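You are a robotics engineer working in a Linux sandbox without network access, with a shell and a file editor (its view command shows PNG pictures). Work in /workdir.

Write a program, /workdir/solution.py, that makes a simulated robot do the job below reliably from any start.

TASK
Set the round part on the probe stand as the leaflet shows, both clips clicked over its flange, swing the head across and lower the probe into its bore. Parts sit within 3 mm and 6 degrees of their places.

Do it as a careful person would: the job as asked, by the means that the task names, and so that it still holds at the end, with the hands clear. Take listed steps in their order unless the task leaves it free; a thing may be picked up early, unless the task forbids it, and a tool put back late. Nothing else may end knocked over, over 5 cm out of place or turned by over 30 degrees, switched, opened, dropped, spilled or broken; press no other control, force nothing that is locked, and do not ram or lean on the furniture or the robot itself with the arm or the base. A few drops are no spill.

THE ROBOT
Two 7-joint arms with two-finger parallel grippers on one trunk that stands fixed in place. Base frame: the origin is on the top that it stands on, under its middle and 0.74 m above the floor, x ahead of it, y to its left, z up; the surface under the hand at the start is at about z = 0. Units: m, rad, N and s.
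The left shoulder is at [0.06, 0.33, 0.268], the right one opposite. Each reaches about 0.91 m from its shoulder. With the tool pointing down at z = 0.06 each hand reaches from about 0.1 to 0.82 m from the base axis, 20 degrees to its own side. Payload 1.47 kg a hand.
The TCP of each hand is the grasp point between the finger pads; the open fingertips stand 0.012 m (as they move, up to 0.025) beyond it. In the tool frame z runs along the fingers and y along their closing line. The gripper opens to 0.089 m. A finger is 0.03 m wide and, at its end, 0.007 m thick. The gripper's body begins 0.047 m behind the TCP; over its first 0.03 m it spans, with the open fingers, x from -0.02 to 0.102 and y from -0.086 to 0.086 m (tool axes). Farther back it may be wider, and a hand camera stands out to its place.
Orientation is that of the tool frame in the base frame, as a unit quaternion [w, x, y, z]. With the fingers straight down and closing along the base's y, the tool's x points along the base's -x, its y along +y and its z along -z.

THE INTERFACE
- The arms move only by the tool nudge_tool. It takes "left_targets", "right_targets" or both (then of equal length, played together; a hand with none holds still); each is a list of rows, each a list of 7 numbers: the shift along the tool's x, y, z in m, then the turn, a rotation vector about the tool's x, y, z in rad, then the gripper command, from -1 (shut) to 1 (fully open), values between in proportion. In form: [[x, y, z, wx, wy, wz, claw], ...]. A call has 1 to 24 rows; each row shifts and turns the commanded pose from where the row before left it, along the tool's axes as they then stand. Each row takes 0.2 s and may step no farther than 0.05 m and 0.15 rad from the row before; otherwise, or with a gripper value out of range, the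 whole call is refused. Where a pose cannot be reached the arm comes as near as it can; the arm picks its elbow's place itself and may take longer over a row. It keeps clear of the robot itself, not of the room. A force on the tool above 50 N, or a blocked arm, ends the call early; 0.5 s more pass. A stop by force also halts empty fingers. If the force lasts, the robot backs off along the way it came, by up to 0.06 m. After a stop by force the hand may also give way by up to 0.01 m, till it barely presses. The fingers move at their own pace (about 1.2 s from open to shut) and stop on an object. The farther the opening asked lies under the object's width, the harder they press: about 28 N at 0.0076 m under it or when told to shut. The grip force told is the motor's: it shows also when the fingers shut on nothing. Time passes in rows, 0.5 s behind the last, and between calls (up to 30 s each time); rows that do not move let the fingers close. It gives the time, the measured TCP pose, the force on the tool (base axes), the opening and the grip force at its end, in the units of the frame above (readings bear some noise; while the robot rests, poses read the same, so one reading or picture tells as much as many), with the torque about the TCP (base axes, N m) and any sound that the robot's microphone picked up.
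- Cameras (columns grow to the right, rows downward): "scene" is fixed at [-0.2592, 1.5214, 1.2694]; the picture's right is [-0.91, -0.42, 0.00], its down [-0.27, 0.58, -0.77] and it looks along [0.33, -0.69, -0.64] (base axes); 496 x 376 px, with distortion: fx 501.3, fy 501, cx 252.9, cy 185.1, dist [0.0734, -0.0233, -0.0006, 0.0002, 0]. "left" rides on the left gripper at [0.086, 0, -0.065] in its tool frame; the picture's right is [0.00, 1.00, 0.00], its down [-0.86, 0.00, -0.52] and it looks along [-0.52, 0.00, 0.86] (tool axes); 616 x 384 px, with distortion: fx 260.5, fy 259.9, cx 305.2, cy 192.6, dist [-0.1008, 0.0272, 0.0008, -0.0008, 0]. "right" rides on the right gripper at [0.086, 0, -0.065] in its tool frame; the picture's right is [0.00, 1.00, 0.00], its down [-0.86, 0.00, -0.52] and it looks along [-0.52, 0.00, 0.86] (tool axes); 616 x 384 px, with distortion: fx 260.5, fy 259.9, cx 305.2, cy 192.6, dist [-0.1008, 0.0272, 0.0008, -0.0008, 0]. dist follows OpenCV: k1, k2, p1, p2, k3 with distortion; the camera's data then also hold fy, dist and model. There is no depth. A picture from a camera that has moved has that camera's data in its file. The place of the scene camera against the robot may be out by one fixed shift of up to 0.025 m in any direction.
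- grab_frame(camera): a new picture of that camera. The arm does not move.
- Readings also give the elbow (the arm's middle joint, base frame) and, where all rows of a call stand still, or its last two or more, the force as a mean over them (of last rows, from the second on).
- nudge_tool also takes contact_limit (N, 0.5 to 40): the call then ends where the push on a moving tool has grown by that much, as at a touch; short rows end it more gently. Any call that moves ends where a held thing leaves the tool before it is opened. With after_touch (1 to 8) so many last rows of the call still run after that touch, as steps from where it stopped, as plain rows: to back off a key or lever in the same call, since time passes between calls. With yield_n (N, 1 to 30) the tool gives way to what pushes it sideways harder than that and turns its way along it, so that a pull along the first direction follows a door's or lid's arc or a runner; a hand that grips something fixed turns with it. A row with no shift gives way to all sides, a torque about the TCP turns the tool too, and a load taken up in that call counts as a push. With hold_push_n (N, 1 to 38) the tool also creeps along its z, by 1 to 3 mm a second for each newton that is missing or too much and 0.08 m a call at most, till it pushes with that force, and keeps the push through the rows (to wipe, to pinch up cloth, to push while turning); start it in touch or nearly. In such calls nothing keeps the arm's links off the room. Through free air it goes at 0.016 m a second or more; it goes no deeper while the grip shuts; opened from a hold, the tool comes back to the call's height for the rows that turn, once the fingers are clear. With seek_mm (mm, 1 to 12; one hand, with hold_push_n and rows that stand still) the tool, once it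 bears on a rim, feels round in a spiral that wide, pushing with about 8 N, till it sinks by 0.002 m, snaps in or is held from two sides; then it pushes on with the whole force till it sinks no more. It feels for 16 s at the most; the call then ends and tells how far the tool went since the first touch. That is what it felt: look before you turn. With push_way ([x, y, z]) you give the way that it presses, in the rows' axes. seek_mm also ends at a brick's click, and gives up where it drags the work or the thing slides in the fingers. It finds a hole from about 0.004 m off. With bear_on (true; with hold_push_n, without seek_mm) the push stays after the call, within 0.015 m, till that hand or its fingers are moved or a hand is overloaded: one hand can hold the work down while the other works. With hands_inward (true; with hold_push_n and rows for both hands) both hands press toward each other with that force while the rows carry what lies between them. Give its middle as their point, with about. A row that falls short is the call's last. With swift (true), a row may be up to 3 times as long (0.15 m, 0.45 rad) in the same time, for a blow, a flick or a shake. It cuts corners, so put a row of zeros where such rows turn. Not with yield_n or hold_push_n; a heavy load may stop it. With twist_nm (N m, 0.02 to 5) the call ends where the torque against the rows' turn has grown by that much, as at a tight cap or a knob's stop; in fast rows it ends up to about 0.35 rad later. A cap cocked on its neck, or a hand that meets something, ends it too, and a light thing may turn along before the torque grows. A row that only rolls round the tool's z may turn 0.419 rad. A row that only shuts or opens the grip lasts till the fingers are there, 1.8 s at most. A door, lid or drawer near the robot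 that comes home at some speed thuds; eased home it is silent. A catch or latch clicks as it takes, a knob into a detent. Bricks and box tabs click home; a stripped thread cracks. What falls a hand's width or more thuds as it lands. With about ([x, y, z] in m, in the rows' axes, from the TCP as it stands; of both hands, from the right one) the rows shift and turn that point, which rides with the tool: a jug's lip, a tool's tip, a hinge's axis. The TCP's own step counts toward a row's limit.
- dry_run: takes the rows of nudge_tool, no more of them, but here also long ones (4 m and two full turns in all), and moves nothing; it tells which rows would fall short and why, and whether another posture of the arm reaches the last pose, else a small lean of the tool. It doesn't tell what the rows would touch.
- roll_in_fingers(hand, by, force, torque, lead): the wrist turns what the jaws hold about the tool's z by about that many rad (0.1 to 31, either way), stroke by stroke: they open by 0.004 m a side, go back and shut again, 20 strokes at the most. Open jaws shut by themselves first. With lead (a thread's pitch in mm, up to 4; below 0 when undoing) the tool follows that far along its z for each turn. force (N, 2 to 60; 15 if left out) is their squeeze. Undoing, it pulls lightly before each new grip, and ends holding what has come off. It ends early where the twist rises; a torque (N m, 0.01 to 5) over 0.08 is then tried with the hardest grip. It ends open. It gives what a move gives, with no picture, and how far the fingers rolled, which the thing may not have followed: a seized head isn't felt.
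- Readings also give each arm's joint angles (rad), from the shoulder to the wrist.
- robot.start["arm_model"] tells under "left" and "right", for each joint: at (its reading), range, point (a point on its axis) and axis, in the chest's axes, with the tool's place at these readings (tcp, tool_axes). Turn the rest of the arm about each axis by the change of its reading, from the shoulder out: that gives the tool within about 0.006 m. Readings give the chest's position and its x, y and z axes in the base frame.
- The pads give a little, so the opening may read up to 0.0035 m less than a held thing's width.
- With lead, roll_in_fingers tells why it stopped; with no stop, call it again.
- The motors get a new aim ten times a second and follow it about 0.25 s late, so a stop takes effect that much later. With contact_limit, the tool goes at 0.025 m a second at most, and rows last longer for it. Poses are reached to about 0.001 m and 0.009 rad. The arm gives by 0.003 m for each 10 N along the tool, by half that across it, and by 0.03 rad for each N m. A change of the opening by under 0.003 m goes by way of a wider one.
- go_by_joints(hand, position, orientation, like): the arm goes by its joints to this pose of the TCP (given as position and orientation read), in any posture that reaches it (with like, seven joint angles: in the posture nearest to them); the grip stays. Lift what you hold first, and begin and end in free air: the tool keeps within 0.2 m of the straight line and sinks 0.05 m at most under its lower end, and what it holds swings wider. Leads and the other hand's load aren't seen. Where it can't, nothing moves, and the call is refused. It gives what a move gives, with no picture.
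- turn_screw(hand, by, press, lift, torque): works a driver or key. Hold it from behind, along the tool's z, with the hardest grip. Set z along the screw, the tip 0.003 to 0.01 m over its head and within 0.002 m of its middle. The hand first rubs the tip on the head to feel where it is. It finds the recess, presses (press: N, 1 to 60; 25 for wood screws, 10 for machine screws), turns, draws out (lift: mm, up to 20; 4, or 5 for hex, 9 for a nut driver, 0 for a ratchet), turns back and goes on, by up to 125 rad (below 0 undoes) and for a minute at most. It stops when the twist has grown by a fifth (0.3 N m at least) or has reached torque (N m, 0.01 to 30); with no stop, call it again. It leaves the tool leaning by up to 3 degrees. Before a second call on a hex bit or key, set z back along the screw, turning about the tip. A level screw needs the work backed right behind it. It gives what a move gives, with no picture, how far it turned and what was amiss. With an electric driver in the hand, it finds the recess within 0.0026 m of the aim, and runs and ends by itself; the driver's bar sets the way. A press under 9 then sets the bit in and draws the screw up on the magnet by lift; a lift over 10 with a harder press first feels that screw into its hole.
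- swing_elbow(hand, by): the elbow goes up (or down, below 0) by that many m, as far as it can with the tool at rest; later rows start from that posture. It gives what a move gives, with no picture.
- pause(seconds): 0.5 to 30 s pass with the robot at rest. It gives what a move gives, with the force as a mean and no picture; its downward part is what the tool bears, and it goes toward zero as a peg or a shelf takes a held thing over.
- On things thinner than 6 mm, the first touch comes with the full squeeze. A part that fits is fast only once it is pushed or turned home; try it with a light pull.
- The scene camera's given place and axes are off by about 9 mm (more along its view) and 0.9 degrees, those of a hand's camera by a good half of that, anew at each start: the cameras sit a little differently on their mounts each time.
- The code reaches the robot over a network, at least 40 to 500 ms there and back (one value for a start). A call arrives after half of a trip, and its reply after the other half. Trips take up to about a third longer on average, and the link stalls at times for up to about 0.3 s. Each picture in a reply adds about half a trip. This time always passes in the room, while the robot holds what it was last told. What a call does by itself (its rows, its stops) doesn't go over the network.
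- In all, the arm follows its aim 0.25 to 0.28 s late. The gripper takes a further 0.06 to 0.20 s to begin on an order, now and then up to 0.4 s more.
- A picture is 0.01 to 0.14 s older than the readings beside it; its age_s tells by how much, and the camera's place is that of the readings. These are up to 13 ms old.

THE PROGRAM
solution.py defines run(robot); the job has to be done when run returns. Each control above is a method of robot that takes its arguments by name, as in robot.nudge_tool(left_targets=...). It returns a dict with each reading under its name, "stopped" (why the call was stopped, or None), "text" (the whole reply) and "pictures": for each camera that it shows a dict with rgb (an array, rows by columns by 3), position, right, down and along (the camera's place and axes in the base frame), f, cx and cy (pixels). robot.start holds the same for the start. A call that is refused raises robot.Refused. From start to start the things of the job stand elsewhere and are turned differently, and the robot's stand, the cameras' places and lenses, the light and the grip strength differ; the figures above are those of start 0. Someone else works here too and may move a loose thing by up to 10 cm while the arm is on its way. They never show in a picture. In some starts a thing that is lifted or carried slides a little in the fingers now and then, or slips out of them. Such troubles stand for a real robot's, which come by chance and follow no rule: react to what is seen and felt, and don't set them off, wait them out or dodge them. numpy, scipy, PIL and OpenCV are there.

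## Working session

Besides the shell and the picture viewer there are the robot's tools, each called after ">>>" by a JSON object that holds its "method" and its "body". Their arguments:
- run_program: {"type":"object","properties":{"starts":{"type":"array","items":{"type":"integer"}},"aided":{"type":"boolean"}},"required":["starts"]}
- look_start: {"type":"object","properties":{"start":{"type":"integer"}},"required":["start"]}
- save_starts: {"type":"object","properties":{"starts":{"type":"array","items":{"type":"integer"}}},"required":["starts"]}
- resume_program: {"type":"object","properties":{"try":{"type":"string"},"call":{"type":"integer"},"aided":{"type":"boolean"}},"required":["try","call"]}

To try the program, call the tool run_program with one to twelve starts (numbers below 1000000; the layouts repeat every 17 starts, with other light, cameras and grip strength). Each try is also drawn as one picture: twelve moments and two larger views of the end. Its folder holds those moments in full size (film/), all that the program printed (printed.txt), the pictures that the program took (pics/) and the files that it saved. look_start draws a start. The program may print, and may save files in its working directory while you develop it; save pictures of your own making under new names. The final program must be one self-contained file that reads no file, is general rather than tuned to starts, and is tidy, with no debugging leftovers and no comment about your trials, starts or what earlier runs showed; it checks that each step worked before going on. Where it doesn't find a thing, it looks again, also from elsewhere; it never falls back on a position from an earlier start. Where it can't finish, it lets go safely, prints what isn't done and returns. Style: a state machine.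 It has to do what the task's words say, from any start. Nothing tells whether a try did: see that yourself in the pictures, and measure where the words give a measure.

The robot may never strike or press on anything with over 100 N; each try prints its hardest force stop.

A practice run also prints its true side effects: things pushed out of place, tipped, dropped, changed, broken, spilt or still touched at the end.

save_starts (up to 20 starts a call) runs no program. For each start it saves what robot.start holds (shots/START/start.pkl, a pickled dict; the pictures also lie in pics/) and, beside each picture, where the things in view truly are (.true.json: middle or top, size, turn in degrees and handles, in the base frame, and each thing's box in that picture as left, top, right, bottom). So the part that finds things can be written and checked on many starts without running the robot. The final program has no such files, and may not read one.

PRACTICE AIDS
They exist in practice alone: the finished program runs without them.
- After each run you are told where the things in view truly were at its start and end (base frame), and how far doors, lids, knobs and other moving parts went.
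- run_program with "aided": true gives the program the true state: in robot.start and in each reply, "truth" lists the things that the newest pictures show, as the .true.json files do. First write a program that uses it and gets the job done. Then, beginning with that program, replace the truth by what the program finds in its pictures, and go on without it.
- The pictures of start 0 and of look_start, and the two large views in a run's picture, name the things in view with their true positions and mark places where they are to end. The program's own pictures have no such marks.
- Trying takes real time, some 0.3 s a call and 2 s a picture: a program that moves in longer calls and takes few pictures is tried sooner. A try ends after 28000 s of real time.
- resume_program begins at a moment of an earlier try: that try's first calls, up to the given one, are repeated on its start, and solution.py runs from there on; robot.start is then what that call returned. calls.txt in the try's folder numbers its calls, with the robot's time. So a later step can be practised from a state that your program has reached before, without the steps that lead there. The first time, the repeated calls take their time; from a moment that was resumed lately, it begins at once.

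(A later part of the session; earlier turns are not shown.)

```bash
cd /workdir; cat src/c_things.py src/i_fitter.py
```

```text
# ---------------------------------------------------------------- the things of the job

@dataclass(eq=False)
class Kind:
    """What a thing of the job looks like and where the fingers take it.  Its z axis is its own upright."""
    name: str
    shape: Shape
    hint: dict = None       # colour: points round the anchor that show it, however the thing is turned
    samples: dict = None    # colour: points of the thing's own frame that show it
    marks: tuple = ()       # flat circles that show from above
    underside: tuple = ()   # flat circles that are all there is to see from below
    anchor: float = 0.0     # height of a point on the axis; things that may lie any way have one
    waists: tuple = ()      # the pieces that the fingers can take; only the first will do for seating it
    is_round: bool = False
    count: int = 1
    sure: float = 0.5       # look-alikes do not fit the pictures as well as this


@dataclass(eq=False)
class Thing:
    kind: Kind
    pose: np.ndarray
    quality: float = 1.0    # how well it fitted the pictures
    troubles: int = 0       # how often it could not be moved as planned

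    @property
    def middle(self):
        return self.pose[:3, :3] @ self.kind.shape.middle + self.pose[:3, 3]

    def distance(self, points, horizon=0.08):
        return self.kind.shape.distance(self.pose, points, horizon)

    @property
    def is_upright(self):
        return self.pose[2, 2] > np.cos(15 * DEG)

    @property
    def is_sure(self):
        return self.quality > self.kind.sure

    def overlaps(self, other):
        return (other.distance(apply(self.pose, self.kind.shape.core)) < 0).any()


def rings(*rows):
    """Points on circles given as (radius in mm, height in mm, count)."""
    return np.vstack([circle(radius * MM, z * MM, count) for radius, z, count in rows])


def lattice(xs, ys, zs):
    return np.array(list(itertools.product(xs, ys, zs))) * MM


def ball(radius):
    """A middle and six points round it, at a radius in mm."""
    return np.vstack([np.zeros(3), np.eye(3), -np.eye(3)]) * radius * MM


def mark(radius, z, colour, at=(0, 0)):
    return Round((z, z), radius, colour, at)


STAGE_TOP, RECESS_FLOOR, HOLDER_TOP, PEG_LENGTH = 0.040, 0.035, 0.020, 0.012
PIN_HOLES = ((35.6, 0), (-25.2, 25.2), (-25.2, -25.2))
SOCKETS = ((0, 50), (0, -50))
HOLDER_HOLES = ((-29.5, -46), (-29.5, 0), (-29.5, 46), (36.4, -30), (36.4, 30))

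STAND = Kind(
    "stand",
    Shape(Box((-54, -66, 20), (54, 66, 40)), Box((-67, -76, 0), (80, 76, 20)), Box((80, -68, 0), (110, 68, 20)),
          Box((110, -55, 0), (140, 55, 20)), Box((140, -42, 0), (166, 42, 20)), Round((20, 36), 32, at=(122, 0)),
          Round((36, 237), 24, at=(122, 0)), Round((113, 128), 30, at=(122, 0))),
    hint={"pale": rings((13, 35, 8)), "slate": rings((42, 40, 12))},
    samples={"pale": np.vstack([rings((18, 35, 8)), lattice([72], [-62, -35, 35, 62], [20])]),
             "slate": np.vstack([lattice([-48, 48], [-45, -20, 20, 45], [40]), lattice([-25, 25], [-60, 60], [40])]),
             "dark": np.array([(*at, 40) for at in PIN_HOLES + SOCKETS]) * MM},
    marks=(mark(22, 34.8, "pale"), mark(27, 40, "dark"), *(mark(4.6, 40, "dark", at) for at in PIN_HOLES),
           *(mark(6.65, 40, "pale", at) for at in SOCKETS), *(mark(4.4, 40, "dark", at) for at in SOCKETS),
           *(mark(3, 40, "pale", at) for at in itertools.product((-45, 45), (-57, 57)))))

COLUMN, KNOB = shift(0.122, 0, 0), Round((223, 251), 15, "dark", at=(0, 122))
PARKED, ASIDE, ACROSS, STROKE = 0.0, 40 * DEG, 90 * DEG, 0.050
HEAD = Kind(
    "head",
    Shape(Box((-27, -27, 176), (27, 27, 228)), Box((-13, 25, 186), (13, 100, 218)),
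          Box((-70, 96, 183), (24, 146, 224), "pale"), Box((-70, 96, 177), (24, 148, 226)),
          Round((137, 177), 25, at=(-42, 122)), Round((135, 177), 9, at=(0, 122)), Round((112, 135), 3, at=(0, 122)),
          Round((226, 252), 15, at=(0, 122))),
    samples={"pale": lattice([-63, -45, -28], [101, 122, 143], [226]),
             "dark": rings((10, 250, 8)) + KNOB.at, "slate": lattice([-8, 8], [40, 60, 80], [218])},
    marks=(KNOB,))

HOLDER = Kind(
    "holder", Shape(Box((-52, -65, 0), (52, 65, 20), "dark")),
    hint={"dark": rings((20, 20, 6), (45, 20, 12)), "table": rings((95, 0, 12))},
    samples={"dark": lattice([-47, 0, 47], [-60, -20, 20, 60], [20]),
             "table": np.vstack([lattice([-60, 60], [-45, 0, 45], [10]), lattice([-35, 0, 35], [-73, 73], [10])]),
             "pit": np.array([(*at, 20) for at in HOLDER_HOLES]) * MM},
    marks=tuple(mark(5, 20, "dark", at) for at in HOLDER_HOLES), sure=0.3)

GLASS_RING = Round((0, 14), 26, "dark")
GLASS_LOOK = {"dark": rings((24.2, 13, 16)), "glass": rings((8, 14, 4), (17, 14, 8)), "light": rings((36, 7, 8))}
GLASS = Kind("glass insert", Shape(GLASS_RING), GLASS_LOOK, GLASS_LOOK, marks=(mark(22.3, 14, "light"),),
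             waists=(GLASS_RING,), is_round=True)

FLANGE, BOSS = Round((0, 8), 29), Round((8, 24), 18.3, "pale")
PART_LOOK = {"pale": rings((25.5, 8, 12), (14, 24, 8)), "dull": rings((36, 4, 12))}
PART = Kind("round part", Shape(FLANGE, mark(29, 8, "pale"), BOSS), PART_LOOK, PART_LOOK,
            marks=(mark(18.3, 24, "pale"), mark(10, 24, "dark")), underside=(mark(29, 0, "pale"), mark(10, 0, "dark")),
            waists=(BOSS, FLANGE), is_round=True)

PIN_BODY = Round((12, 30), 6, "brass")
PIN = Kind("centring pin", Shape(Round((0, 12), 4, "brass"), PIN_BODY, Round((30, 37), (6, 3.5), "brass")),
           hint={"brass": ball(4)},
           samples={"brass": rings((2.5, 1.5, 4), (2.5, 7, 3), (4.5, 14, 5), (4.5, 21, 5), (4.5, 29, 5), (2, 35.5, 4))},
           anchor=0.021, waists=(PIN_BODY,), is_round=True, count=3)

SHANK, CAP = Round((12, 30), 6.25, "steel"), Round((33, 48), 8, "red")
CLIP = Kind("clip", Shape(Round((0, 12), 4, "steel"), SHANK, Box((-6, -6, 30), (27, 6, 33), "red"), CAP),
            hint={"red": ball(6)},
            samples={"red": np.vstack([rings((6.5, 35, 6), (6.5, 46.5, 6)), lattice([13, 19, 25], [-4.5, 4.5], [31.5])]),
                     "other": rings((2.5, 1.5, 3), (2.5, 7, 3), (4.5, 14, 4), (4.5, 22, 4))},
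            anchor=0.040, waists=(CAP, SHANK), count=2, sure=0.38)


@dataclass(eq=False)
class Seat:
    """A place for a thing to go."""
    name: str
    kind: Kind
    pose: np.ndarray
    depth: float = 0.0      # how far above its place the thing may meet a rim
    drop: float = 0.0       # how much of that depth it may slide down by itself
    any_spin: bool = True
    clicks: bool = False
    thing: Thing = None     # what has been seen to sit in it

    def nearest(self, pose):
        """The seat's pose, spun like the given one where the spin is free."""
        return self.pose @ turn(2, heading((inverse(self.pose) @ pose)[:3, 0]) * self.any_spin)

    def is_met_by(self, pose, aside=2 * MM, spin=4 * DEG):
        off = difference(self.nearest(pose), pose)
        return length(off[:2]) < aside and abs(off[2]) < 2.5 * MM and length(off[3:5]) < 5 * DEG and abs(off[5]) < spin

    def is_taken_by(self, thing):
        return thing.distance(apply(self.pose, [[0, 0, self.depth + 5 * MM]]))[0] < 3 * MM


def holes_of(holder, kind):
    return [Seat("the holder", kind, holder.pose @ shift(x * MM, y * MM, HOLDER_TOP - PEG_LENGTH), PEG_LENGTH, 6 * MM)
            for x, y in HOLDER_HOLES]


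def leaflet(stand):
    """The seats on the stand, in the order in which the leaflet fills them."""
    def on_stage(at, z):
        return stand @ shift(at[0] * MM, at[1] * MM, z)

    floor = STAGE_TOP - PEG_LENGTH
    return [Seat("the glass insert", GLASS, on_stage((0, 0), RECESS_FLOOR), STAGE_TOP - RECESS_FLOOR, 4 * MM),
            *(Seat(f"centring pin {k + 1}", PIN, on_stage(at, floor), PEG_LENGTH, 6 * MM) for k, at in enumerate(PIN_HOLES)),
            Seat("the round part", PART, on_stage((0, 0), RECESS_FLOOR + 0.014), 0.016),
            *(Seat(f"the {side} clip", CLIP, on_stage(at, floor) @ turn(2, heading(-np.array(at))), PEG_LENGTH, any_spin=False, clicks=True)
              for side, at in zip(("left", "right"), SOCKETS))]


# ---------------------------------------------------------------- handling

class Fitter:
    """Takes hold of things and puts them into seats, checking by sight, touch and sound."""

    TOUCH, PUSH, DRAG = 4.0, 8.0, 13.0      # forces: a first contact, pressing home, and the most for anything that slides

    def __init__(self, pilot, lookout):
        self.pilot, self.lookout, self.arm, self.world = pilot, lookout, pilot.arm, pilot.world
        self.thing = None       # what the fingers hold
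        self.in_hand = None     # its pose in the tool's frame
        self.as_seen = None     # that pose as the hand camera makes it out
        self.access = None      # how the hand came to where it works now
        self.attempt = None     # the last access that it set out for
        self.width = 0.0

    @property
    def held_pose(self):
        return self.arm.pose @ self.in_hand

    @property
    def has_hold(self):
        return -4 * MM < self.arm.gap - self.width < 2 * MM

    def check_hold(self):
        if not self.has_hold:
            raise Setback(f"the {self.thing.kind.name} has left the fingers")

    def loaded_hand(self):
        """The hand with what it holds, as spheres."""
        shape = self.thing.kind.shape
        return np.vstack([hand_spheres(self.arm.gap), np.insert(apply(self.in_hand, shape.core[::2]), 3, 0.4 * shape.reach, 1)])

    def take(self, thing, access):
        """Close the fingers on a thing."""
        self.attempt = access
        self.arm.grip(access.opening)
        self.pilot.travel(access.joints, hand_spheres(access.opening))
        if is_gone(thing, [self.lookout.snap()]):
            raise Setback(f"the {thing.kind.name} has been moved")
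        self.access, self.width = access, access.width
        self.arm.slide(access.grip, 0.01, contact_limit=self.TOUCH)
        lag = (access.grip - self.arm.pose)[:3, 3]
        if length(lag) > 2.5 * MM:
            raise Setback(f"the fingers touched something on their way to the {thing.kind.name}")
        if length(lag) > 0.6 * MM:
            self.arm.slide(shift(0.7 * lag) @ self.arm.aim, contact_limit=self.TOUCH)
        self.arm.grip(0)
        if not self.has_hold:
            raise Setback(f"the fingers did not close on the {thing.kind.name}")

    def withdraw(self):
        """Leave the place of the last grip the way the hand came."""
        lift, done = self.access.lift, self.arm.aim[:3, 3] - self.access.grip[:3, 3]
        if not self.arm.slide(shift(lift * max(1 - done @ lift / (lift @ lift), 0)) @ self.arm.aim, contact_limit=self.DRAG):
            raise Setback("the hand is caught, or has lost its load")
        self.access = None

    def let_go(self):
        """Open the fingers where they are and leave."""
        self.arm.grip(self.access.opening)
        self.thing = None
        self.withdraw()

    def pick(self, thing, access):
        self.take(thing, access)
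        self.thing, self.in_hand = thing, inverse(access.hold)
        self.in_hand[[0, 2], 3] += difference(self.arm.pose, access.grip)[[0, 2]]
        self.as_seen = self.see_load(self.in_hand)
        self.world.things.remove(thing)
        self.withdraw()
        self.check_hold()

    def see_load(self, guess):
        """The held thing's pose in the tool's frame, by the hand camera.  If it has slid, then most likely downward."""
        kind, picture, pose = self.thing.kind, self.lookout.snap(), self.arm.pose @ guess
        closing, down = guess[1, :3], -pose[2, :3]
        down = down - (down @ closing) * closing
        play = block_diag(np.array([down * 4, np.cross(down, closing) * 1.5, closing * 0.5]) * MM,
                          np.outer([4 * DEG, 0, 0], closing))
        near, far = (fit(kind, pose, [picture], reaches, play, tethered=True)
                     for reaches in ((3, 2, 2, 1.5), (12, 8, 5, 3, 2, 1.5)))
        return inverse(self.arm.pose) @ (far if picture.support(kind, far) > picture.support(kind, near) + 0.15 else near)

    def note_slide(self):
        """Look whether the thing sits in the fingers as it did, and take note if it does not."""
        seen, core = self.see_load(self.as_seen), self.thing.kind.shape.core
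        if length(apply(seen, core) - apply(self.as_seen, core)).max() > 2 * MM:
            self.in_hand, self.as_seen = seen @ inverse(self.as_seen) @ self.in_hand, seen

    def access_with_load(self, seat):
        poses = turn(2, SPINS if seat.any_spin else [0])[:, None] @ inverse(self.in_hand)
        holds = Holds(seat.kind, self.width, poses, np.zeros(1), np.zeros(1))
        access = accesses_to(seat, self.pilot, self.world, holds).best()
        return access and replace(access, hold=inverse(self.in_hand))

    def adapted(self, seat, access):
        """The access for the thing as it now sits in the fingers; if it has tipped too far, it goes in as it is."""
        goal, foot = access.grip @ inverse(access.hold), seat.kind.shape.pieces[0].vertices.mean(0)
        grip = goal @ inverse(self.in_hand)
        if length(difference(grip, access.grip)[3:]) > 5 * DEG:
            other = self.access_with_load(seat)
            if other:
                return other
            grip = shift(apply(goal, foot) - apply(access.grip @ self.in_hand, foot)) @ access.grip
        return replace(access, grip=grip, hold=inverse(self.in_hand))

    def carry(self, seat, access):
        """Bring the held thing over its seat; gives the access that fits it there."""
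        for _ in range(3):
            joints = access.joints
            self.pilot.travel(joints, self.loaded_hand())
            self.check_hold()
            self.note_slide()
            access = self.adapted(seat, access)
            if access.joints is joints:
                return access
        raise Setback(f"the {seat.kind.name} keeps sliding in the fingers")

    def put(self, seat, planned):
        """Set the held thing into a seat and let go of it."""
        self.attempt = planned
        self.access = self.carry(seat, self.access_with_load(seat) or planned)
        grip, lift = self.access.grip, self.access.lift
        drop = (grip @ self.in_hand)[2, 3] - seat.pose[2, 3]
        if seat.clicks:
            self.arm.last_sound = None
        self.arm.slide(shift(lift) @ grip, contact_limit=self.TOUCH)
        if self.arm.slide(shift(lift * (seat.depth - drop + 5 * MM) / lift[2]) @ grip, contact_limit=self.TOUCH):
            lag = (self.arm.aim - self.arm.pose)[:2, 3].clip(-MM, MM)
            self.arm.slide(shift(*lag, -2.5 * MM) @ grip, 0.004, contact_limit=self.TOUCH)
        self.check_hold()
        if seat.depth:
            self.work_in(seat, min(drop + (4 if seat.clicks else 2) * MM, seat.depth - 1.75 * MM))
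        if seat.clicks:
            self.click_home()
        self.thing.pose = shift(0, 0, seat.pose[2, 3] - self.held_pose[2, 3]) @ self.held_pose
        self.world.things.append(self.thing)
        self.let_go()

    def work_in(self, seat, highest):
        """A thing that stands too high, on a rim, is pressed and then felt into its hole."""
        for force, options in ((6.0, {}), (self.PUSH, {"seek_mm": 4})):
            if self.held_pose[2, 3] > seat.pose[2, 3] + highest and not (seat.clicks and self.has_clicked):
                self.arm.press(force, **options)
        self.check_hold()
        if seat.kind.anchor and self.held_pose[2, 3] > seat.pose[2, 3] + max(highest, seat.depth - 4 * MM):
            raise Setback(f"the {seat.kind.name} does not go into its hole")

    @property
    def has_clicked(self):
        return self.arm.last_sound == "snap"

    def click_home(self):
        """Press the clip down, harder each time, until it is heard to snap in."""
        for force in (5.0, self.PUSH, self.DRAG):
            if not self.has_clicked:
                self.arm.press(force)
        if not self.has_clicked:
            raise Setback("the clip does not click home")

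    def set_down(self):
        """With nowhere to take it, lower the held thing until it rests on what is under it."""
        over = self.arm.aim
        self.arm.slide(shift(0, 0, -lowest(over, self.loaded_hand()) - 0.01) @ over, contact_limit=self.TOUCH)
        self.arm.grip(self.width + 8 * MM)
        self.thing = None
        self.arm.slide(over, contact_limit=self.DRAG)

    def lead(self, thing, waist, way, play):
        """Take a thing from above and lead it, without lifting it, through some poses or as far as it goes."""
        self.take(thing, access_from_above(self.pilot, thing, waist, way[::4], play))
        hold = inverse(thing.pose) @ self.arm.pose
        self.arm.follow(way[1:] @ hold, contact_limit=self.DRAG)
        self.access = replace(self.access, grip=self.arm.pose)
        thing.pose = self.arm.pose @ inverse(hold)
        self.let_go()
```

```bash
cd /workdir; cat src/a_geom.py src/b_arm.py src/d_world.py
```

```text
"""Mount the round part on the probe stand, clip it, swing the head across and lower the probe.

Units are m, rad, N and s.  A pose is a 4 x 4 matrix; unless named otherwise it is in the base frame.
"""
import contextlib
import copy
import itertools
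import re
from dataclasses import dataclass, replace
from functools import cached_property

import cv2
import numpy as np
from scipy import ndimage
from scipy.linalg import block_diag
from scipy.spatial.transform import Rotation

MM = 0.001
DEG = np.pi / 180
UP = np.array([0.0, 0.0, 1.0])


class Setback(Exception):
    """A step did not work out; the state machine may try it again."""


class NoWay(Setback):
    """The arm cannot get to a pose; another one may do."""


# ---------------------------------------------------------------- poses

def turn(axis, angle):
    """Pose(s) turned about the axis 0, 1 or 2."""
    angle = np.asarray(angle, float)
    i, j = (axis + 1) % 3, (axis + 2) % 3
    out = np.tile(np.eye(4), angle.shape + (1, 1))
    out[..., i, i] = out[..., j, j] = np.cos(angle)
    out[..., j, i] = np.sin(angle)
    out[..., i, j] = -np.sin(angle)
    return out


def shift(*offset):
    """Pose(s) shifted by three numbers or by vector(s)."""
    offset = np.asarray(offset[0] if len(offset) == 1 else offset, float)
    out = np.tile(np.eye(4), offset.shape[:-1] + (1, 1))
    out[..., :3, 3] = offset
    return out


def motion(step):
    """Pose(s) from six numbers: a shift and a rotation vector."""
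    step = np.array(step, float)
    out = shift(step[..., :3])
    out[..., :3, :3] = Rotation.from_rotvec(step[..., 3:].reshape(-1, 3)).as_matrix().reshape(step.shape[:-1] + (3, 3))
    return out


def inverse(pose):
    return np.linalg.inv(pose)


def difference(start, end):
    """The six numbers that lead from one pose to another, in the first one's axes."""
    step = inverse(start) @ end
    return np.concatenate([step[:3, 3], Rotation.from_matrix(step[:3, :3]).as_rotvec()])


def apply(pose, points):
    """Points (M x 3) carried by one pose (gives M x 3) or by N poses (gives N x M x 3)."""
    points = np.asarray(points, float)
    if points.ndim == 1:
        return pose[..., :3, :3] @ points + pose[..., :3, 3]
    return points @ np.swapaxes(pose[..., :3, :3], -1, -2) + pose[..., None, :3, 3]


def length(vectors):
    return np.sqrt(np.einsum("...i,...i", vectors, vectors))


def extent(points):
    """The lowest and the highest corner of the box round some points (M x 3)."""
    columns = np.ascontiguousarray(points.T)
    return columns.min(1, initial=np.inf), columns.max(1, initial=-np.inf)


def wrap(angle):
    return (angle + np.pi) % (2 * np.pi) - np.pi


def heading(vector):
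    return np.arctan2(vector[..., 1], vector[..., 0])


def ramp(values, zero, one):
    return np.clip((values - zero) / (one - zero), 0, 1)


def circle(radius, z=0.0, count=32):
    angles = np.arange(count) * 2 * np.pi / count
    return np.stack([radius * np.cos(angles), radius * np.sin(angles), np.full(count, z)], 1)


# ---------------------------------------------------------------- shapes

class Box:
    """A box between two corners (given in mm)."""

    def __init__(self, low, high, colour=None):
        self.low, self.high, self.colour = np.array(low) * MM, np.array(high) * MM, colour
        self.vertices = np.array(list(itertools.product(*zip(self.low, self.high))))

    def distance(self, points):
        beyond = np.maximum(self.low - points, points - self.high)
        most = np.maximum(np.maximum(beyond[..., 0], beyond[..., 1]), beyond[..., 2])
        return length(np.maximum(beyond, 0)) + np.minimum(most, 0)


class Round:
    """An upright cylinder or cone between two heights (given in mm)."""

    def __init__(self, heights, radii, colour=None, at=(0, 0)):
        self.heights, self.radii = np.array(heights) * MM, np.broadcast_to(radii, 2) * MM
        self.at, self.colour = np.array([*at, 0]) * MM, colour
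        self.vertices = np.vstack([circle(r, z) for r, z in zip(self.radii, self.heights)]) + self.at

    def distance(self, points):
        z = points[..., 2]
        out = length(points[..., :2] - self.at[:2]) - np.interp(z, self.heights, self.radii)
        over = np.maximum(self.heights[0] - z, z - self.heights[1])
        return np.sqrt(np.maximum(out, 0) ** 2 + np.maximum(over, 0) ** 2) + np.minimum(np.maximum(out, over), 0)


class Shape:
    """A rigid body made of convex pieces."""

    def __init__(self, *pieces):
        self.pieces = pieces
        self.vertices = np.vstack([piece.vertices for piece in pieces])
        self.middle = (self.vertices.min(0) + self.vertices.max(0)) / 2
        self.reach = length(self.vertices - self.middle).max()
        self.bounds = np.array([[piece.vertices.min(0), piece.vertices.max(0)] for piece in pieces])
        self.core = np.vstack([0.4 * p.vertices[::len(p.vertices) // 8] + 0.6 * p.vertices.mean(0) for p in pieces])

    def distance(self, pose, points, horizon):
        """Distance of points (M x 3) from the body; those beyond the horizon read as the horizon."""
        out = np.full(len(points), horizon)
        near = length(points - apply(pose, self.middle)) < self.reach + horizon
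        if near.any():
            local = (points[near] - pose[:3, 3]) @ pose[:3, :3]
            low, high = extent(local)
            gaps = length(np.maximum(np.maximum(self.bounds[:, 0] - high, low - self.bounds[:, 1]), 0))
            out[near] = np.min([out[near]] + [p.distance(local) for p, gap in zip(self.pieces, gaps) if gap < horizon], 0)
        return out


def spheres(*chains):
    """Rows of centre and radius from chains of (from, to, radius, count), given in mm."""
    return np.array([[*centre, radius] for start, end, radius, count in chains
                     for centre in np.linspace(start, end, count)]) * MM


def lowest(poses, body):
    """How high a body of spheres is over the table at each of some poses."""
    return (poses[..., 2, :3] @ body[:, :3].T - body[:, 3]).min(-1) + poses[..., 2, 3]

# ---------------------------------------------------------------- the robot's build

FULL_GAP = 0.0888
PAD_HALF_WIDTH, PAD_LENGTH, PAD_THICKNESS = 0.015, 0.038, 0.007
UPPER_ARM, FOREARM, WRIST = (0.0525, 0, 0.293), (-0.0775, 0, 0.3425), (-0.076, 0, 0.247)
HAND_BODY = spheres(((14, -42, -57), (14, 42, -57), 14, 5), ((-14, -42, -57), (-14, 42, -57), 14, 5),
                    ((0, -24, -85), (0, 24, -85), 32, 3), ((0, -16, -120), (0, 16, -120), 36, 2),
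                    ((-45, 0, -90), (-45, 0, -106), 20, 2), ((92, 0, -78), (92, 0, -78), 23, 1),
                    ((70, 0, -100), (50, 0, -113), 12, 2))
LINKS = {1: spheres(((0, 10, 0), (0, -75, 0), 47, 3), ((0, -80, 50), (0, -75, 105), 42, 2),
                    ((0, -35, 120), (0, 0, 125), 45, 2), ((0, 0, 165), (0, 0, 200), 45, 2)),
         2: spheres(((-35, -12, -60), (0, -35, 0), 45, 3)),
         3: spheres(((0, 10, 0), (0, 80, 0), 43, 3), ((-25, 75, 35), (-70, 65, 100), 40, 3),
                    ((-77, 20, 120), (-77, 0, 185), 40, 3)),
         4: spheres(((0, 10, -135), (0, 60, -85), 35, 3), ((0, 65, -45), (0, 65, 0), 34, 2)),
         5: spheres(((0, 25, 0), (0, -40, 0), 37, 3), ((-38, -20, 0), (-38, -20, 35), 36, 2),
                    ((-76, 0, -3), (-76, 0, 95), 40, 4))}
PEDESTAL = Shape(Round((0, 12), 64), Round((12, 270), (46, 52)), Box((-85, -25, 10), (-40, 25, 50)))
GUARD, GUARD_RADIUS = spheres(((17, 0, 55), (17, 0, 55), 70, 1), ((8, 0, 137), (8, 0, 137), 63, 1)), 0.066
MAST = Shape(Round((0, 110), 52), Box((-145, -35, 85), (85, 35, 125)), Box((-70, -20, 120), (20, 20, 330)),
             Box((-120, -20, 330), (-30, 20, 540)), Box((-180, -20, 540), (-80, 20, 800)))


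def fingertip(gap):
    """How far the fingertips stand beyond the TCP: the fingers swing on parallel links."""
    return np.sqrt(0.055 ** 2 - (gap / 2 - 0.0089) ** 2) - 0.030


def finger_spheres(gap, fine=False):
    """Both fingers with their knuckles; the fine model follows the pads to about a millimetre."""
    y, z = gap / 2 / MM, fingertip(gap) / MM
    chains = [((-7, y + 11, z - 43), (7, y + 11, z - 43), 10, 2),
              ((0, y + 26, z - 58), (0, 50 + 0.62 * y, z - 72), 13, 2)]
    if fine:
        chains += [((-12, y + 3.5, z - back), (12, y + 3.5, z - back), 3.5, 7) for back in (3.5, 8, 13, 19, 26, 33)]
        chains += [((-14, y + out, z - 1), (14, y + out, z - 1), 1, 7) for out in (1, 6)]
        chains += [((x, y + 9, z - 9), (x, y + 9, z - 30), 4, 4) for x in (-5, 5)]
    else:
        chains += [((x, y + 5, z - 7), (x, y + 5, z - 27), 9, 3) for x in (-8, 8)]
    one = spheres(*chains)
    return np.vstack([one, one * [1, -1, 1, 1]])


def hand_spheres(gap):
    return np.vstack([HAND_BODY, finger_spheres(gap)])


class Kinematics:
    """One arm: seven joints that turn in turn about z and y when it stands straight up."""

    def __init__(self, model, chest):
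        self.shoulder = np.array(model["point"][0]) + chest
        self.sense = np.where(np.arange(7) % 2, 1, np.sign(model["axis"][0][2]))
        self.low, self.high = np.array(model["range"]).T
        self.base = shift(self.shoulder * [1, 1, 0])
        self.owner = np.concatenate([np.full(len(s), joint) for joint, s in LINKS.items()])

    def frames(self, joints):
        """The frames of the first six links and of the tool (N x 7 x 4 x 4)."""
        joints = np.atleast_2d(joints) * self.sense
        offsets = {0: self.shoulder, 2: UPPER_ARM, 4: FOREARM, 6: WRIST}
        frame, out = np.eye(4), []
        for j in range(7):
            step = turn(1 if j % 2 else 2, joints[:, j] + (np.pi if j == 6 else 0))
            if j == 2:
                frame = frame @ step @ shift(offsets[j])
            else:
                frame = frame @ shift(offsets[j]) @ step if j in offsets else frame @ step
            out.append(frame)
        return np.stack(out, 1)

    def postures(self, pose, last=np.linspace(-2.9, 2.9, 88)):
        """The postures that reach a tool pose, for a row of angles of the last joint."""
        hand = pose @ turn(2, np.pi - last * self.sense[6])
        to_wrist = apply(hand, -np.array(WRIST)) - self.shoulder
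        hand, hinge = hand[:, :3, :3], hand[:, :3, 1]
        upper, fore = length(UPPER_ARM), length(FOREARM)
        straight = np.arctan2(UPPER_ARM[0], UPPER_ARM[2]) - np.arctan2(FOREARM[0], FOREARM[2])
        found = []
        with np.errstate(invalid="ignore"):
            elbow = straight + np.arccos((length(to_wrist) ** 2 - upper ** 2 - fore ** 2) / (2 * upper * fore))
            unbend = turn(1, -elbow)[:, :3, :3]
            local = unbend @ UPPER_ARM + FOREARM
            flat = to_wrist - (to_wrist * hinge).sum(1, keepdims=True) * hinge
            span = length(flat)[:, None]
            cosine = local[:, 2:] / span
            for side in (1, -1):
                z = (cosine * flat + side * np.sqrt(1 - cosine ** 2) * np.cross(hinge, flat)) / span
                x = (to_wrist - local[:, 2:] * z) / local[:, :1]
                forearm = np.stack([x, np.cross(z, x), z], 2)
                arm, wrist = forearm @ unbend, forearm.transpose(0, 2, 1) @ hand
                for way in (1, -1):
                    found.append(np.stack([
                        heading(way * arm[:, :, 2]), way * np.arccos(np.clip(arm[:, 2, 2], -1, 1)),
                        np.arctan2(way * arm[:, 2, 1], -way * arm[:, 2, 0]), elbow,
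                        np.arctan2(-wrist[:, 0, 1], wrist[:, 1, 1]), np.arctan2(-wrist[:, 2, 0], wrist[:, 2, 2]),
                        last * self.sense[6]], 1) * self.sense)
            found = np.concatenate(found)
            return found[self.slack(found) > 0.02]

    def slack(self, joints):
        """How far the joints are from the nearest end of their ranges."""
        return np.minimum(joints - self.low, self.high - joints).min(-1)

    def link_spheres(self, frames):
        """Centres (N x M x 3) and radii of the spheres that fill the links."""
        centres = np.concatenate([apply(frames[:, joint], s[:, :3]) for joint, s in LINKS.items()], 1)
        return centres, np.concatenate([s[:, 3] for s in LINKS.values()])

    def pedestal_room(self, centres, radii):
        return (PEDESTAL.pieces[1].distance(centres - self.base[:3, 3]) - radii).min(-1)

    def hand_room(self, poses, hand):
        """Room to spare between the hand and the zone round the pedestal that the controller keeps it out of."""
        centres = apply(poses, hand[:, :3]) - self.base[:3, 3]
        bulges = length(centres[..., None, :] - GUARD[:, :3]) - GUARD[:, 3]
        return (np.minimum(bulges.min(-1), length(centres[..., :2]) - GUARD_RADIUS) - hand[:, 3]).min(-1)

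    def self_room(self, frames, hand):
        """Room to spare between the outer end of the arm and its own pedestal and upper links."""
        centres, radii = self.link_spheres(frames)
        wrist = self.owner >= 4
        room = np.minimum(self.hand_room(frames[:, 6], hand), self.pedestal_room(centres[:, wrist], radii[wrist] + 0.028))
        centres = np.concatenate([centres, apply(frames[:, 6], hand[:, :3])], 1)
        radii = np.concatenate([radii, hand[:, 3]])
        owner = np.concatenate([self.owner, np.full(len(hand), 6)])
        for first, second in ((owner <= 2, owner >= 4), (owner == 3, owner == 6)):
            a, b = centres[:, first], centres[:, second]
            square = (a * a).sum(-1)[:, :, None] + (b * b).sum(-1)[:, None] - 2 * a @ b.transpose(0, 2, 1)
            room = np.minimum(room, (np.sqrt(square) - radii[first, None] - radii[second]).min((1, 2)) - 0.03)
        return room


# ---------------------------------------------------------------- the known world

class Clutter:
    """Whatever else stands on the table, as heights over a grid; what has not been seen counts as full."""

    CELL, CORNER, CELLS = 0.006, np.array([-0.24, -0.3, 0.0]), (176, 236, 62)
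    TALLEST = 0.276         # of the leaflets
    KIT_HEIGHT = 0.084      # of the parts and fixtures of other jobs
    STEEPEST = 2.2          # slope of a leaflet, which leans away from the robot

    def __init__(self):
        self.ground = self.CORNER + self.CELL * np.moveaxis(np.indices(self.CELLS[:2] + (1,))[..., 0], 0, -1)
        self.heights = np.full(self.CELLS[:2], self.TALLEST)
        self.rebuild()

    def carve(self, picture):
        """Whatever lies on a line of sight to bare table is empty."""
        bare = (picture.colours["table"] > 0.5).astype(np.uint8)
        bare = cv2.dilate(cv2.erode(bare, np.ones((5, 5))), np.ones((3, 3)))
        for z in np.concatenate([np.arange(0, 8), np.arange(8, self.TALLEST / self.CELL, 2)]) * self.CELL:
            higher = self.heights > z
            pixels = (picture.project(self.ground[higher] + z * UP) + 0.5).clip(0, picture.camera.size - 1).astype(int)
            self.heights[higher] = np.where(bare[pixels[:, 1], pixels[:, 0]], z, self.heights[higher])

    def make_room(self, thing):
        """A thing that is known by its shape is no clutter."""
        near = thing.distance((self.ground + 5 * MM * UP).reshape(-1, 3)) < 0.016
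        self.heights[near.reshape(self.heights.shape)] = 0

    def leaflet_faces(self, heights):
        """Heights that cover the leaflets.  Their ends overhang, so each rises from its foot whatever shows under it."""
        tall = ndimage.binary_opening((heights > 2 * self.KIT_HEIGHT) & (self.ground[..., 0] > 0.25), np.ones((9, 9)))
        foot = ndimage.binary_dilation(tall, np.ones((1, 3)), 25, mask=heights > 0)
        foot = ndimage.binary_dilation(foot, np.ones((3, 3)), 8, mask=heights > 0)
        faces = np.zeros_like(heights)
        for behind in range(36):
            faces[behind:][foot[:len(foot) - behind]] = self.STEEPEST * (behind + 2) * self.CELL
        return ndimage.maximum_filter1d(faces, 5).clip(0, self.TALLEST)

    def rebuild(self):
        """Work out the distances anew.  Low, narrow strips are tape; narrow slits come from green in drawings."""
        heights = np.where(self.heights > 0.015, self.heights, ndimage.grey_opening(self.heights, (3, 3)))
        heights = ndimage.grey_closing(heights, (5, 5))
        heights = np.maximum(np.minimum(heights, self.KIT_HEIGHT), self.leaflet_faces(heights))
        free = np.arange(self.CELLS[2]) * self.CELL >= heights[..., None] - MM
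        self.field = (ndimage.distance_transform_edt(free) * self.CELL - 3 * MM).astype(np.float32)

    def distance(self, points):
        return ndimage.map_coordinates(self.field, ((points - self.CORNER) / self.CELL).T, order=1, mode="nearest")


class World:
    """The table, the things whose places are known, and the clutter."""

    FAR_SIDE, RIGHT_SIDE = 0.72, -0.24      # beyond these are the wall and the other arm

    def __init__(self, base):
        self.things = [Thing(Kind("mast", MAST), np.eye(4)), Thing(Kind("pedestal", PEDESTAL), base)]
        self.clutter = Clutter()
        self.snags = []     # tool poses at which something went wrong

    def update_clutter(self, pictures):
        for picture in pictures:
            self.clutter.carve(picture)
        for thing in self.things:
            if thing.is_sure:
                self.clutter.make_room(thing)
        self.clutter.rebuild()

    def altered(self, without=(), added=()):
        """The same world with some things taken out or put in."""
        other = copy.copy(self)
        other.things = [thing for thing in self.things if thing not in without] + list(added)
        return other

    def distance(self, points, horizon=0.09):
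        """Distance of points (... x 3) from everything that stands on the table."""
        flat = points.reshape(-1, 3)
        out = np.minimum(self.clutter.distance(flat), np.minimum(self.FAR_SIDE - flat[:, 0], flat[:, 1] - self.RIGHT_SIDE))
        middles = np.array([thing.middle for thing in self.things])
        for thing, gap in zip(self.things, length(middles - middles.clip(*extent(flat)))):
            if gap < thing.kind.shape.reach + horizon:
                out = np.minimum(out, thing.distance(flat, horizon))
        return out.reshape(points.shape[:-1])

    def room_round(self, centres, radii):
        """The least room round each set of spheres (... x M)."""
        return (self.distance(centres, radii.max() + 0.03) - radii).min(-1)

    def clearance(self, poses, body):
        """The least room round a body of spheres at each of some poses."""
        return self.room_round(apply(poses, body[:, :3]), body[:, 3])
```

```bash
cd /workdir; cat src/e_motion.py src/g_lookout.py
```

```text
# ---------------------------------------------------------------- moving

class Arm:
    """One arm as the interface offers it."""

    def __init__(self, robot, side):
        self.robot, self.side, self.reply = robot, side, robot.start
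        self.kinematics = Kinematics(robot.start["arm_model"][side], robot.start["chest position"])
        self.aim, self.opening = self.pose, FULL_GAP
        self.last_sound = None      # a clip snaps as it takes and pops as it lets go

    def receive(self, reply):
        self.reply = reply
        for sound in re.findall(r"\b(snap|pop)\b", "".join(re.findall("heard:.*", reply["text"]))):
            self.last_sound = sound

    def reading(self, name):
        return np.array(self.reply[f"{self.side}_{name}"])

    @property
    def pose(self):
        pose = shift(self.reading("position"))
        pose[:3, :3] = Rotation.from_quat(np.roll(self.reading("orientation"), -1)).as_matrix()
        return pose

    @property
    def joints(self):
        return self.reading("joint angles")

    @property
    def gap(self):
        return float(self.reading("finger_gap"))

    def jump(self, joints):
        """Go to a posture by the joints; tells whether the controller took the move."""
        pose = self.kinematics.frames(joints)[0, 6]
        try:
            self.receive(self.robot.go_by_joints(
                hand=self.side, position=pose[:3, 3].tolist(), like=joints.tolist(),
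                orientation=np.roll(Rotation.from_matrix(pose[:3, :3]).as_quat(), 1).tolist()))
        except self.robot.Refused:
            return False
        self.aim = pose
        if self.reply["stopped"]:
            self.aim = self.pose
            raise Setback(f"the arm stopped on its way ({self.reply['stopped']})")
        return True

    def nudge(self, steps, **options):
        """Play up to 24 rows; tells whether they ran to their end."""
        claw = min(2 * self.opening / FULL_GAP - 1, 1.0)
        rows = [[*map(float, step), float(claw)] for step in steps]
        try:
            self.receive(self.robot.nudge_tool(**{f"{self.side}_targets": rows}, **options))
        except self.robot.Refused as refusal:
            raise Setback(f"the arm would not move ({refusal})") from None
        for step in steps:
            self.aim = self.aim @ motion(step)
        miss = difference(self.aim, self.pose)
        ended_early = (self.reply["stopped"] or "out of reach" in self.reply["text"]
                       or length(miss[:3]) > 8 * MM or length(miss[3:]) > 0.06)
        if ended_early or options.keys() - {"contact_limit"}:
            self.aim = self.pose
        return not ended_early

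    def follow(self, poses, **options):
        """Go through some poses, one a row; tells whether the last was reached."""
        steps = list(map(difference, [self.aim, *poses], poses))
        return all(self.nudge(steps[k:k + 24], **options) for k in range(0, len(steps), 24))

    def slide(self, pose, pace=0.015, **options):
        """Go straight to a pose by at most pace a row, slowing down toward it; tells whether it was reached."""
        whole = difference(self.aim, pose)
        count = int(2 * max(length(whole[:3]) / pace, length(whole[3:]) / min(6 * pace, 0.14))) + 2
        return self.follow(self.aim @ motion(whole * (1 - np.linspace(1, 0, count + 1)[1:, None] ** 2)), **options)

    def press(self, force, **options):
        """Push straight down until the force is there."""
        self.nudge(np.zeros((8, 6)), hold_push_n=force, push_way=(-self.aim[2, :3]).tolist(), **options)

    def grip(self, opening):
        if opening != self.opening:
            self.opening = opening
            self.nudge(np.zeros((1, 6)))


class Pilot:
    """Takes the arm through the known world without touching anything."""

    def __init__(self, arm, world):
        self.arm, self.kinematics, self.world = arm, arm.kinematics, world
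        self.random = np.random.default_rng(0)

    def link_rooms(self, frames, hand):
        """The links' room in the world, and the robot's room to itself (2 x N)."""
        centres, radii = self.kinematics.link_spheres(frames)
        centres, radii = centres[:, self.kinematics.owner > 1], radii[self.kinematics.owner > 1]
        return (np.minimum(self.world.room_round(centres, radii), (centres[..., 2] - radii).min(1)),
                self.kinematics.self_room(frames, hand))

    def rooms(self, joints, hand):
        """The hand's room among the things and over the table, and the links' two rooms (N x 4)."""
        frames = self.kinematics.frames(joints)
        return np.stack([self.world.clearance(frames[:, 6], hand), lowest(frames[:, 6], hand),
                         *self.link_rooms(frames, hand)], 1)

    def is_natural(self, joints):
        """Postures with the elbow up and not far back: only these does the controller take as they are given."""
        return ((np.abs(joints[:, 2]) < 1.7) & (joints[:, 1] > -0.9) & (joints[:, 1] < 1.2)
                & (self.kinematics.slack(joints) > 0.04))

    def postures(self, pose, hand):
        """The postures that reach a pose with the links clear, and how awkward each is."""
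        joints = self.kinematics.postures(pose)
        joints = joints[self.is_natural(joints)]
        if len(joints) == 0:
            return joints, np.zeros(0)
        frames = self.kinematics.frames(joints)
        in_world, own = self.link_rooms(frames, hand)
        room = np.minimum(in_world - 0.012, 5 * own)
        cost = (2 * (0.565 - frames[:, 2, 2, 3]) + 0.004 / (np.clip(room, 0, 0.04) + 0.004) + 1.5 * ramp(own, 0.012, 0)
                + 0.08 / np.minimum(self.kinematics.slack(joints), 0.5) + 0.1 * joints[:, 2] ** 2
                + 0.04 / (np.minimum(np.abs(joints[:, 5]), 0.5) + 0.02) + 3.5 * ramp(np.abs(joints[:, 4]), 1.3, 2.2) - 0.3)
        return joints[room > 0], cost[room > 0]

    def posture(self, poses, hand):
        """The best posture at the first pose from which the arm can slide through the others: (cost, joints) or None.

        A posture near the present one is preferred, the more so with a load.
        """
        onward = totals = None
        for pose in poses[::-1]:
            joints, costs = self.postures(pose, hand)
            if len(joints) == 0:
                return None
            costs = costs / len(poses)
            if onward is not None:
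                change = np.abs(joints[:, None] - onward).max(2)
                costs += (totals + np.where(change < 0.6, change / len(poses), np.inf)).min(1)
            onward, totals = joints, costs
        totals += (0.02 if self.arm.opening else 0.08) * np.square(onward - self.arm.joints).sum(1)
        return (totals.min(), onward[totals.argmin()]) if np.isfinite(totals.min()) else None

    def take_leg(self, stop):
        """Go to a posture by the joints or, where that is refused, by short rows.  Long legs would not keep to the line."""
        change = np.abs(self.arm.joints - stop).max()
        if change > 1.1:
            return False
        poses = self.kinematics.frames(np.linspace(self.arm.joints, stop, 25))[:, 6]
        tool = poses[:, :3, 3]
        strays = length(tool - np.linspace(tool[0], tool[-1], 25)).max() > 0.14
        if not strays and tool[:, 2].min() > min(tool[0, 2], tool[-1, 2]) - 0.03 and self.arm.jump(stop):
            return True
        if change > 0.5:
            return False
        if not self.arm.follow(poses[2::2], contact_limit=10):
            raise NoWay("the arm is held up on its route")
        return True

    def travel(self, goal, hand):
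        """Go to a posture leg by leg, each checked again from where the arm truly is."""
        route = Route(self, goal, hand)
        for _ in range(90):
            stop = route.stops[0]
            if not self.take_leg(stop):
                route.stops.insert(0, (self.arm.joints + stop) / 2)
                continue
            route.stops.pop(0)
            if not route.stops:
                return
            if np.abs(self.arm.joints - stop).max() > 0.04 and not route.goes_on_from(self.arm.joints):
                route = Route(self, goal, hand)
        raise NoWay("the arm does not keep to its route")


class Route:
    """Stops from the arm's posture to a goal: a tree of clear legs grows from each end until the two meet.

    The four kinds of room (see Pilot.rooms) each have a berth.  Near an end that is tighter, less will do.
    """

    BERTHS, WIDENING = np.array([0.016, 0.047, 0.028, 0.003]), np.array([0.08, 0.25, 0.08, 0.02])
    LEVERS, STEP = np.array([0.6, 0.6, 0.5, 0.5, 0.3, 0.3, 0.15]), 0.012

    def __init__(self, pilot, goal, hand):
        self.pilot, self.hand, self.ends = pilot, hand, np.array([pilot.arm.joints, goal])
        self.least, self.haste = pilot.rooms(self.ends, hand) - MM, 1.0
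        self.nodes, self.parents, self.sides = self.ends, np.array([-1, -1]), np.array([0, 1])
        path = self.ends if self.are_open(self.ends[:1], self.ends[1:])[0] else self.search()
        path = self.shortened(self.shortened(path[::-1])[::-1])
        self.stops = list((path if pilot.arm.opening else self.tightened(path))[1:])

    def span(self, starts, ends):
        return length((starts - ends) * self.LEVERS)

    def tool_points(self, joints):
        return self.pilot.kinematics.frames(joints.reshape(-1, 7))[:, 6, :3, 3].reshape(joints.shape[:-1] + (3,))

    def effort(self, starts, ends):
        """How long legs are, the more so where they run high."""
        tool = self.tool_points(np.linspace(starts, ends, 5))
        steps = length(np.diff(tool, axis=0)) + self.span(starts, ends) / 8
        return (steps * (1 + 5 * (tool[1:, ..., 2] + tool[:-1, ..., 2]))).sum(0)

    def is_clear(self, joints, tolerance):
        away = self.haste * self.span(joints[:, None], self.ends)[..., None]
        need = np.maximum(self.least + self.WIDENING * away, np.minimum(self.least + 0.4 * away, 0)).min(1)
        return (self.pilot.rooms(joints, self.hand) > np.minimum(need, self.BERTHS) - tolerance).all(1)

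    def advance(self, starts, targets, tolerance=0.0):
        """How far each straight leg stays clear."""
        reached, going = starts.copy(), np.arange(len(starts))
        while len(going):
            here, there = reached[going, None], targets[going, None]
            shares = np.minimum(np.arange(1, 9) * self.STEP / (self.span(here, there) + 1e-9), 1)
            joints = here + shares[..., None] * (there - here)
            count = self.is_clear(joints.reshape(-1, 7), tolerance).reshape(-1, 8).cumprod(1).sum(1)
            reached[going[count > 0]] = joints[count > 0, count[count > 0] - 1]
            going = going[(count == 8) & (shares[:, -1] < 1)]
        return reached

    def are_open(self, starts, targets, tolerance=0.0):
        return self.span(self.advance(starts, targets, tolerance), targets) < 1e-6

    def goes_on_from(self, joints):
        return self.are_open(joints[None], self.stops[0][None], 3 * MM)[0]

    def ways_out(self, joints):
        """Postures like this one with the tool drawn back, upward or both."""
        pose, found = self.pilot.kinematics.frames(joints)[0, 6], [joints]
        for back, up in ((0.05, 0), (0.1, 0), (0, 0.06), (0.06, 0.06), (0, 0.15), (0.1, 0.12), (0, 0.28), (0.1, 0.22)):
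            options = self.pilot.kinematics.postures(shift(0, 0, up) @ pose @ shift(0, 0, -back))
            if len(options):
                found.append(options[np.square(options - joints).sum(1).argmin()])
        return np.array(found)

    def samples(self, side, spread):
        """Postures round one tree, some of them toward the other."""
        random, own, other = self.pilot.random, self.nodes[self.sides == side], self.nodes[self.sides != side]
        along = random.uniform(-1, 0.7, (80, 1)).clip(0)
        joints = random.choice(own, 80) * (1 - along) + random.choice(other, 80) * along
        return joints + random.normal(size=joints.shape) * random.uniform(0.1, 1, along.shape) * spread

    def grow(self, side, targets):
        """Extend one tree toward the targets; gives the node that comes nearest to each."""
        own = np.flatnonzero(self.sides == side)
        nearest = own[self.span(targets[:, None], self.nodes[own]).argmin(1)]
        reached = self.advance(self.nodes[nearest], targets)
        moved = self.span(reached, self.nodes[nearest]) > 0
        self.parents = np.concatenate([self.parents, nearest[moved]])
        self.sides = np.concatenate([self.sides, np.full(moved.sum(), side)])
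        nearest[moved] = len(self.nodes) + np.arange(moved.sum())
        self.nodes = np.vstack([self.nodes, reached[moved]])
        return nearest

    def branch(self, node):
        """The postures from a node's root to it."""
        return [] if node < 0 else self.branch(self.parents[node]) + [self.nodes[node]]

    def search(self):
        """Low ways are tried first, the more patiently with a load: the ceiling rises as the search goes on."""
        floor, rise = max(self.tool_points(self.ends)[:, 2].max() + 0.02, 0.16), 0.03 if self.pilot.arm.opening else 0.004
        for k in range(160):
            side, self.haste = k % 2, np.interp(k, (40, 100), (1, 0.25))
            ceiling = min(floor + rise * k, 0.55)
            targets = self.ways_out(self.ends[side]) if k % 10 < 2 else self.samples(side, min(0.2 + 0.03 * k, 0.9))
            targets = targets[self.pilot.is_natural(targets) & (self.tool_points(targets)[:, 2] < ceiling)]
            tips = self.grow(side, np.vstack([self.ends[side], targets[:24]]))
            paths = [np.array(self.branch(a)[:-1] + self.branch(b)[::-1])
                     for a, b in zip(tips, self.grow(1 - side, self.nodes[tips]))
                     if self.span(self.nodes[a], self.nodes[b]) < 1e-6]
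            if paths:
                return min(paths, key=lambda path: self.effort(path[:-1], path[1:]).sum())[::1 - 2 * side]
        raise NoWay("no clear way for the arm")

    def shortened(self, path):
        """The path with each leg led as far along it as is clear."""
        points = np.vstack([np.linspace(a, b, 4)[:-1] for a, b in zip(path, path[1:])] + [path[-1:]])
        kept = [0]
        while kept[-1] < len(points) - 1:
            later = points[kept[-1] + 1:]
            is_open = self.are_open(np.tile(points[kept[-1]], (len(later), 1)), later)
            kept.append(kept[-1] + 1 + np.flatnonzero(is_open).max(initial=0))
        return points[kept]

    def tightened(self, path):
        """The path with its stops moved about until it is short and low, as is fit for carrying a thing."""
        path = np.vstack([np.linspace(a, b, int(np.abs(a - b).max()) + 2)[:-1] for a, b in zip(path, path[1:])] + [path[-1:]])
        for spread, k in itertools.product(np.geomspace(0.25, 0.06, 8), range(1, len(path) - 1)):
            pull = self.pilot.random.uniform(-0.5, 1, (120, 1)).clip(0) * ((path[k - 1] + path[k + 1]) / 2 - path[k])
            stops = np.vstack([path[k], path[k] + pull + self.pilot.random.normal(size=(120, 7)) * spread])
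            before, after = (np.tile(path[k + step], (len(stops), 1)) for step in (-1, 1))
            gains = self.effort(before, stops) + self.effort(stops, after)
            gains = (gains[0] - gains) * self.pilot.is_natural(stops)
            good = np.argsort(-gains)[:(gains > 0.01).sum()]
            good = good[self.is_clear(stops[good], 0.0)][:6] if len(good) else good
            good = good[self.are_open(stops[good], before[good]) & self.are_open(stops[good], after[good])]
            if len(good):
                path[k] = stops[good[0]]
        return path


class Lookout:
    """Brings the hand camera to places from which it sees what is asked for."""

    MOUNT = np.array([0.086, 0.0, -0.065])
    SQUINT = 21 * DEG       # between the fingers' direction and the line of sight to the open part of a picture

    def __init__(self, robot, pilot):
        self.robot, self.pilot, self.arm, self.world = robot, pilot, pilot.arm, pilot.world
        self.camera = Camera(robot.start["pictures"][self.arm.side])

    def snap(self):
        data = self.robot.grab_frame(camera=self.arm.side)["pictures"][self.arm.side]
        fingers = finger_spheres(self.arm.gap) if self.arm.opening else finger_spheres(self.arm.gap + 6 * MM, fine=True)
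        centres, radii = self.arm.kinematics.link_spheres(self.arm.kinematics.frames(self.arm.joints))
        blockers = np.column_stack([np.vstack([apply(self.arm.pose, fingers[:, :3]), centres[0]]),
                                    np.concatenate([fingers[:, 3], radii])])
        return Picture(self.camera, data, blockers)

    def look(self, points, distance, lean=30 * DEG, earlier=(), without=(), yaw=None):
        """A picture of some points, leaning by about so much, from another side than the earlier pictures."""
        target, hand = np.mean(points, 0), hand_spheres(FULL_GAP)
        if self.arm.opening != FULL_GAP:
            hand = np.vstack([hand, finger_spheres(self.arm.gap)])
        yaws, leans, spans = (grid.ravel() for grid in np.meshgrid(
            np.arange(24) * 15 * DEG, np.array([-70, -55, -42, -30, -15, 0, 15, 30]) * DEG, [1, 1.3, 1.7, 2.2]))
        poses = (shift(target) @ turn(2, yaws) @ turn(1, np.pi + leans) @ shift(-distance * spans[:, None] * UP)
                 @ turn(1, self.SQUINT) @ shift(-self.MOUNT))
        room = np.minimum(self.world.clearance(poses, hand), lowest(poses, hand) - 0.035)
        yaws, leans, spans, poses, room = (values[room > 0.014] for values in (yaws, leans, spans, poses, room))
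        eyes = apply(poses, self.MOUNT)
        lines = points[:, None] + (eyes[:, None, None] - points[:, None]) * np.geomspace(0.03, 1, 24)[:, None]
        hidden = (self.world.altered(without).distance(lines) < 0).any(-1).mean(-1)
        costs = 6 * hidden + (np.abs(np.abs(leans) - lean) / (20 * DEG)) ** 2 + 2.5 * (spans - 1) + 0.01 / room
        if yaw is not None:
            costs += np.abs(wrap(yaws - yaw))
        for picture in earlier:
            former = (picture.eye - target) / length(picture.eye - target)
            costs += 3 * ramp(np.arccos(((eyes - target) @ former / length(eyes - target)).clip(-1, 1)), 50 * DEG, 0)
        options = []
        for k in np.argsort(costs)[:200]:
            posture = self.pilot.posture([poses[k]], hand)
            if posture:
                options.append((costs[k] + posture[0] + 0.25 * np.abs(posture[1] - self.arm.joints).max(), posture[1]))
            if len(options) == 10:
                break
        for _, joints in sorted(options, key=lambda option: option[0])[:4]:
            with contextlib.suppress(NoWay):
                self.pilot.travel(joints, hand_spheres(self.arm.gap))
                self.arm.grip(FULL_GAP)
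                return self.snap()
        raise NoWay("no place to look from")

    def look_round(self, points, count=3, distance=0.16, without=(), earlier=()):
        pictures = []
        for _ in range(count):
            pictures.append(self.look(points, distance, earlier=[*earlier, *pictures], without=without))
        return pictures
```

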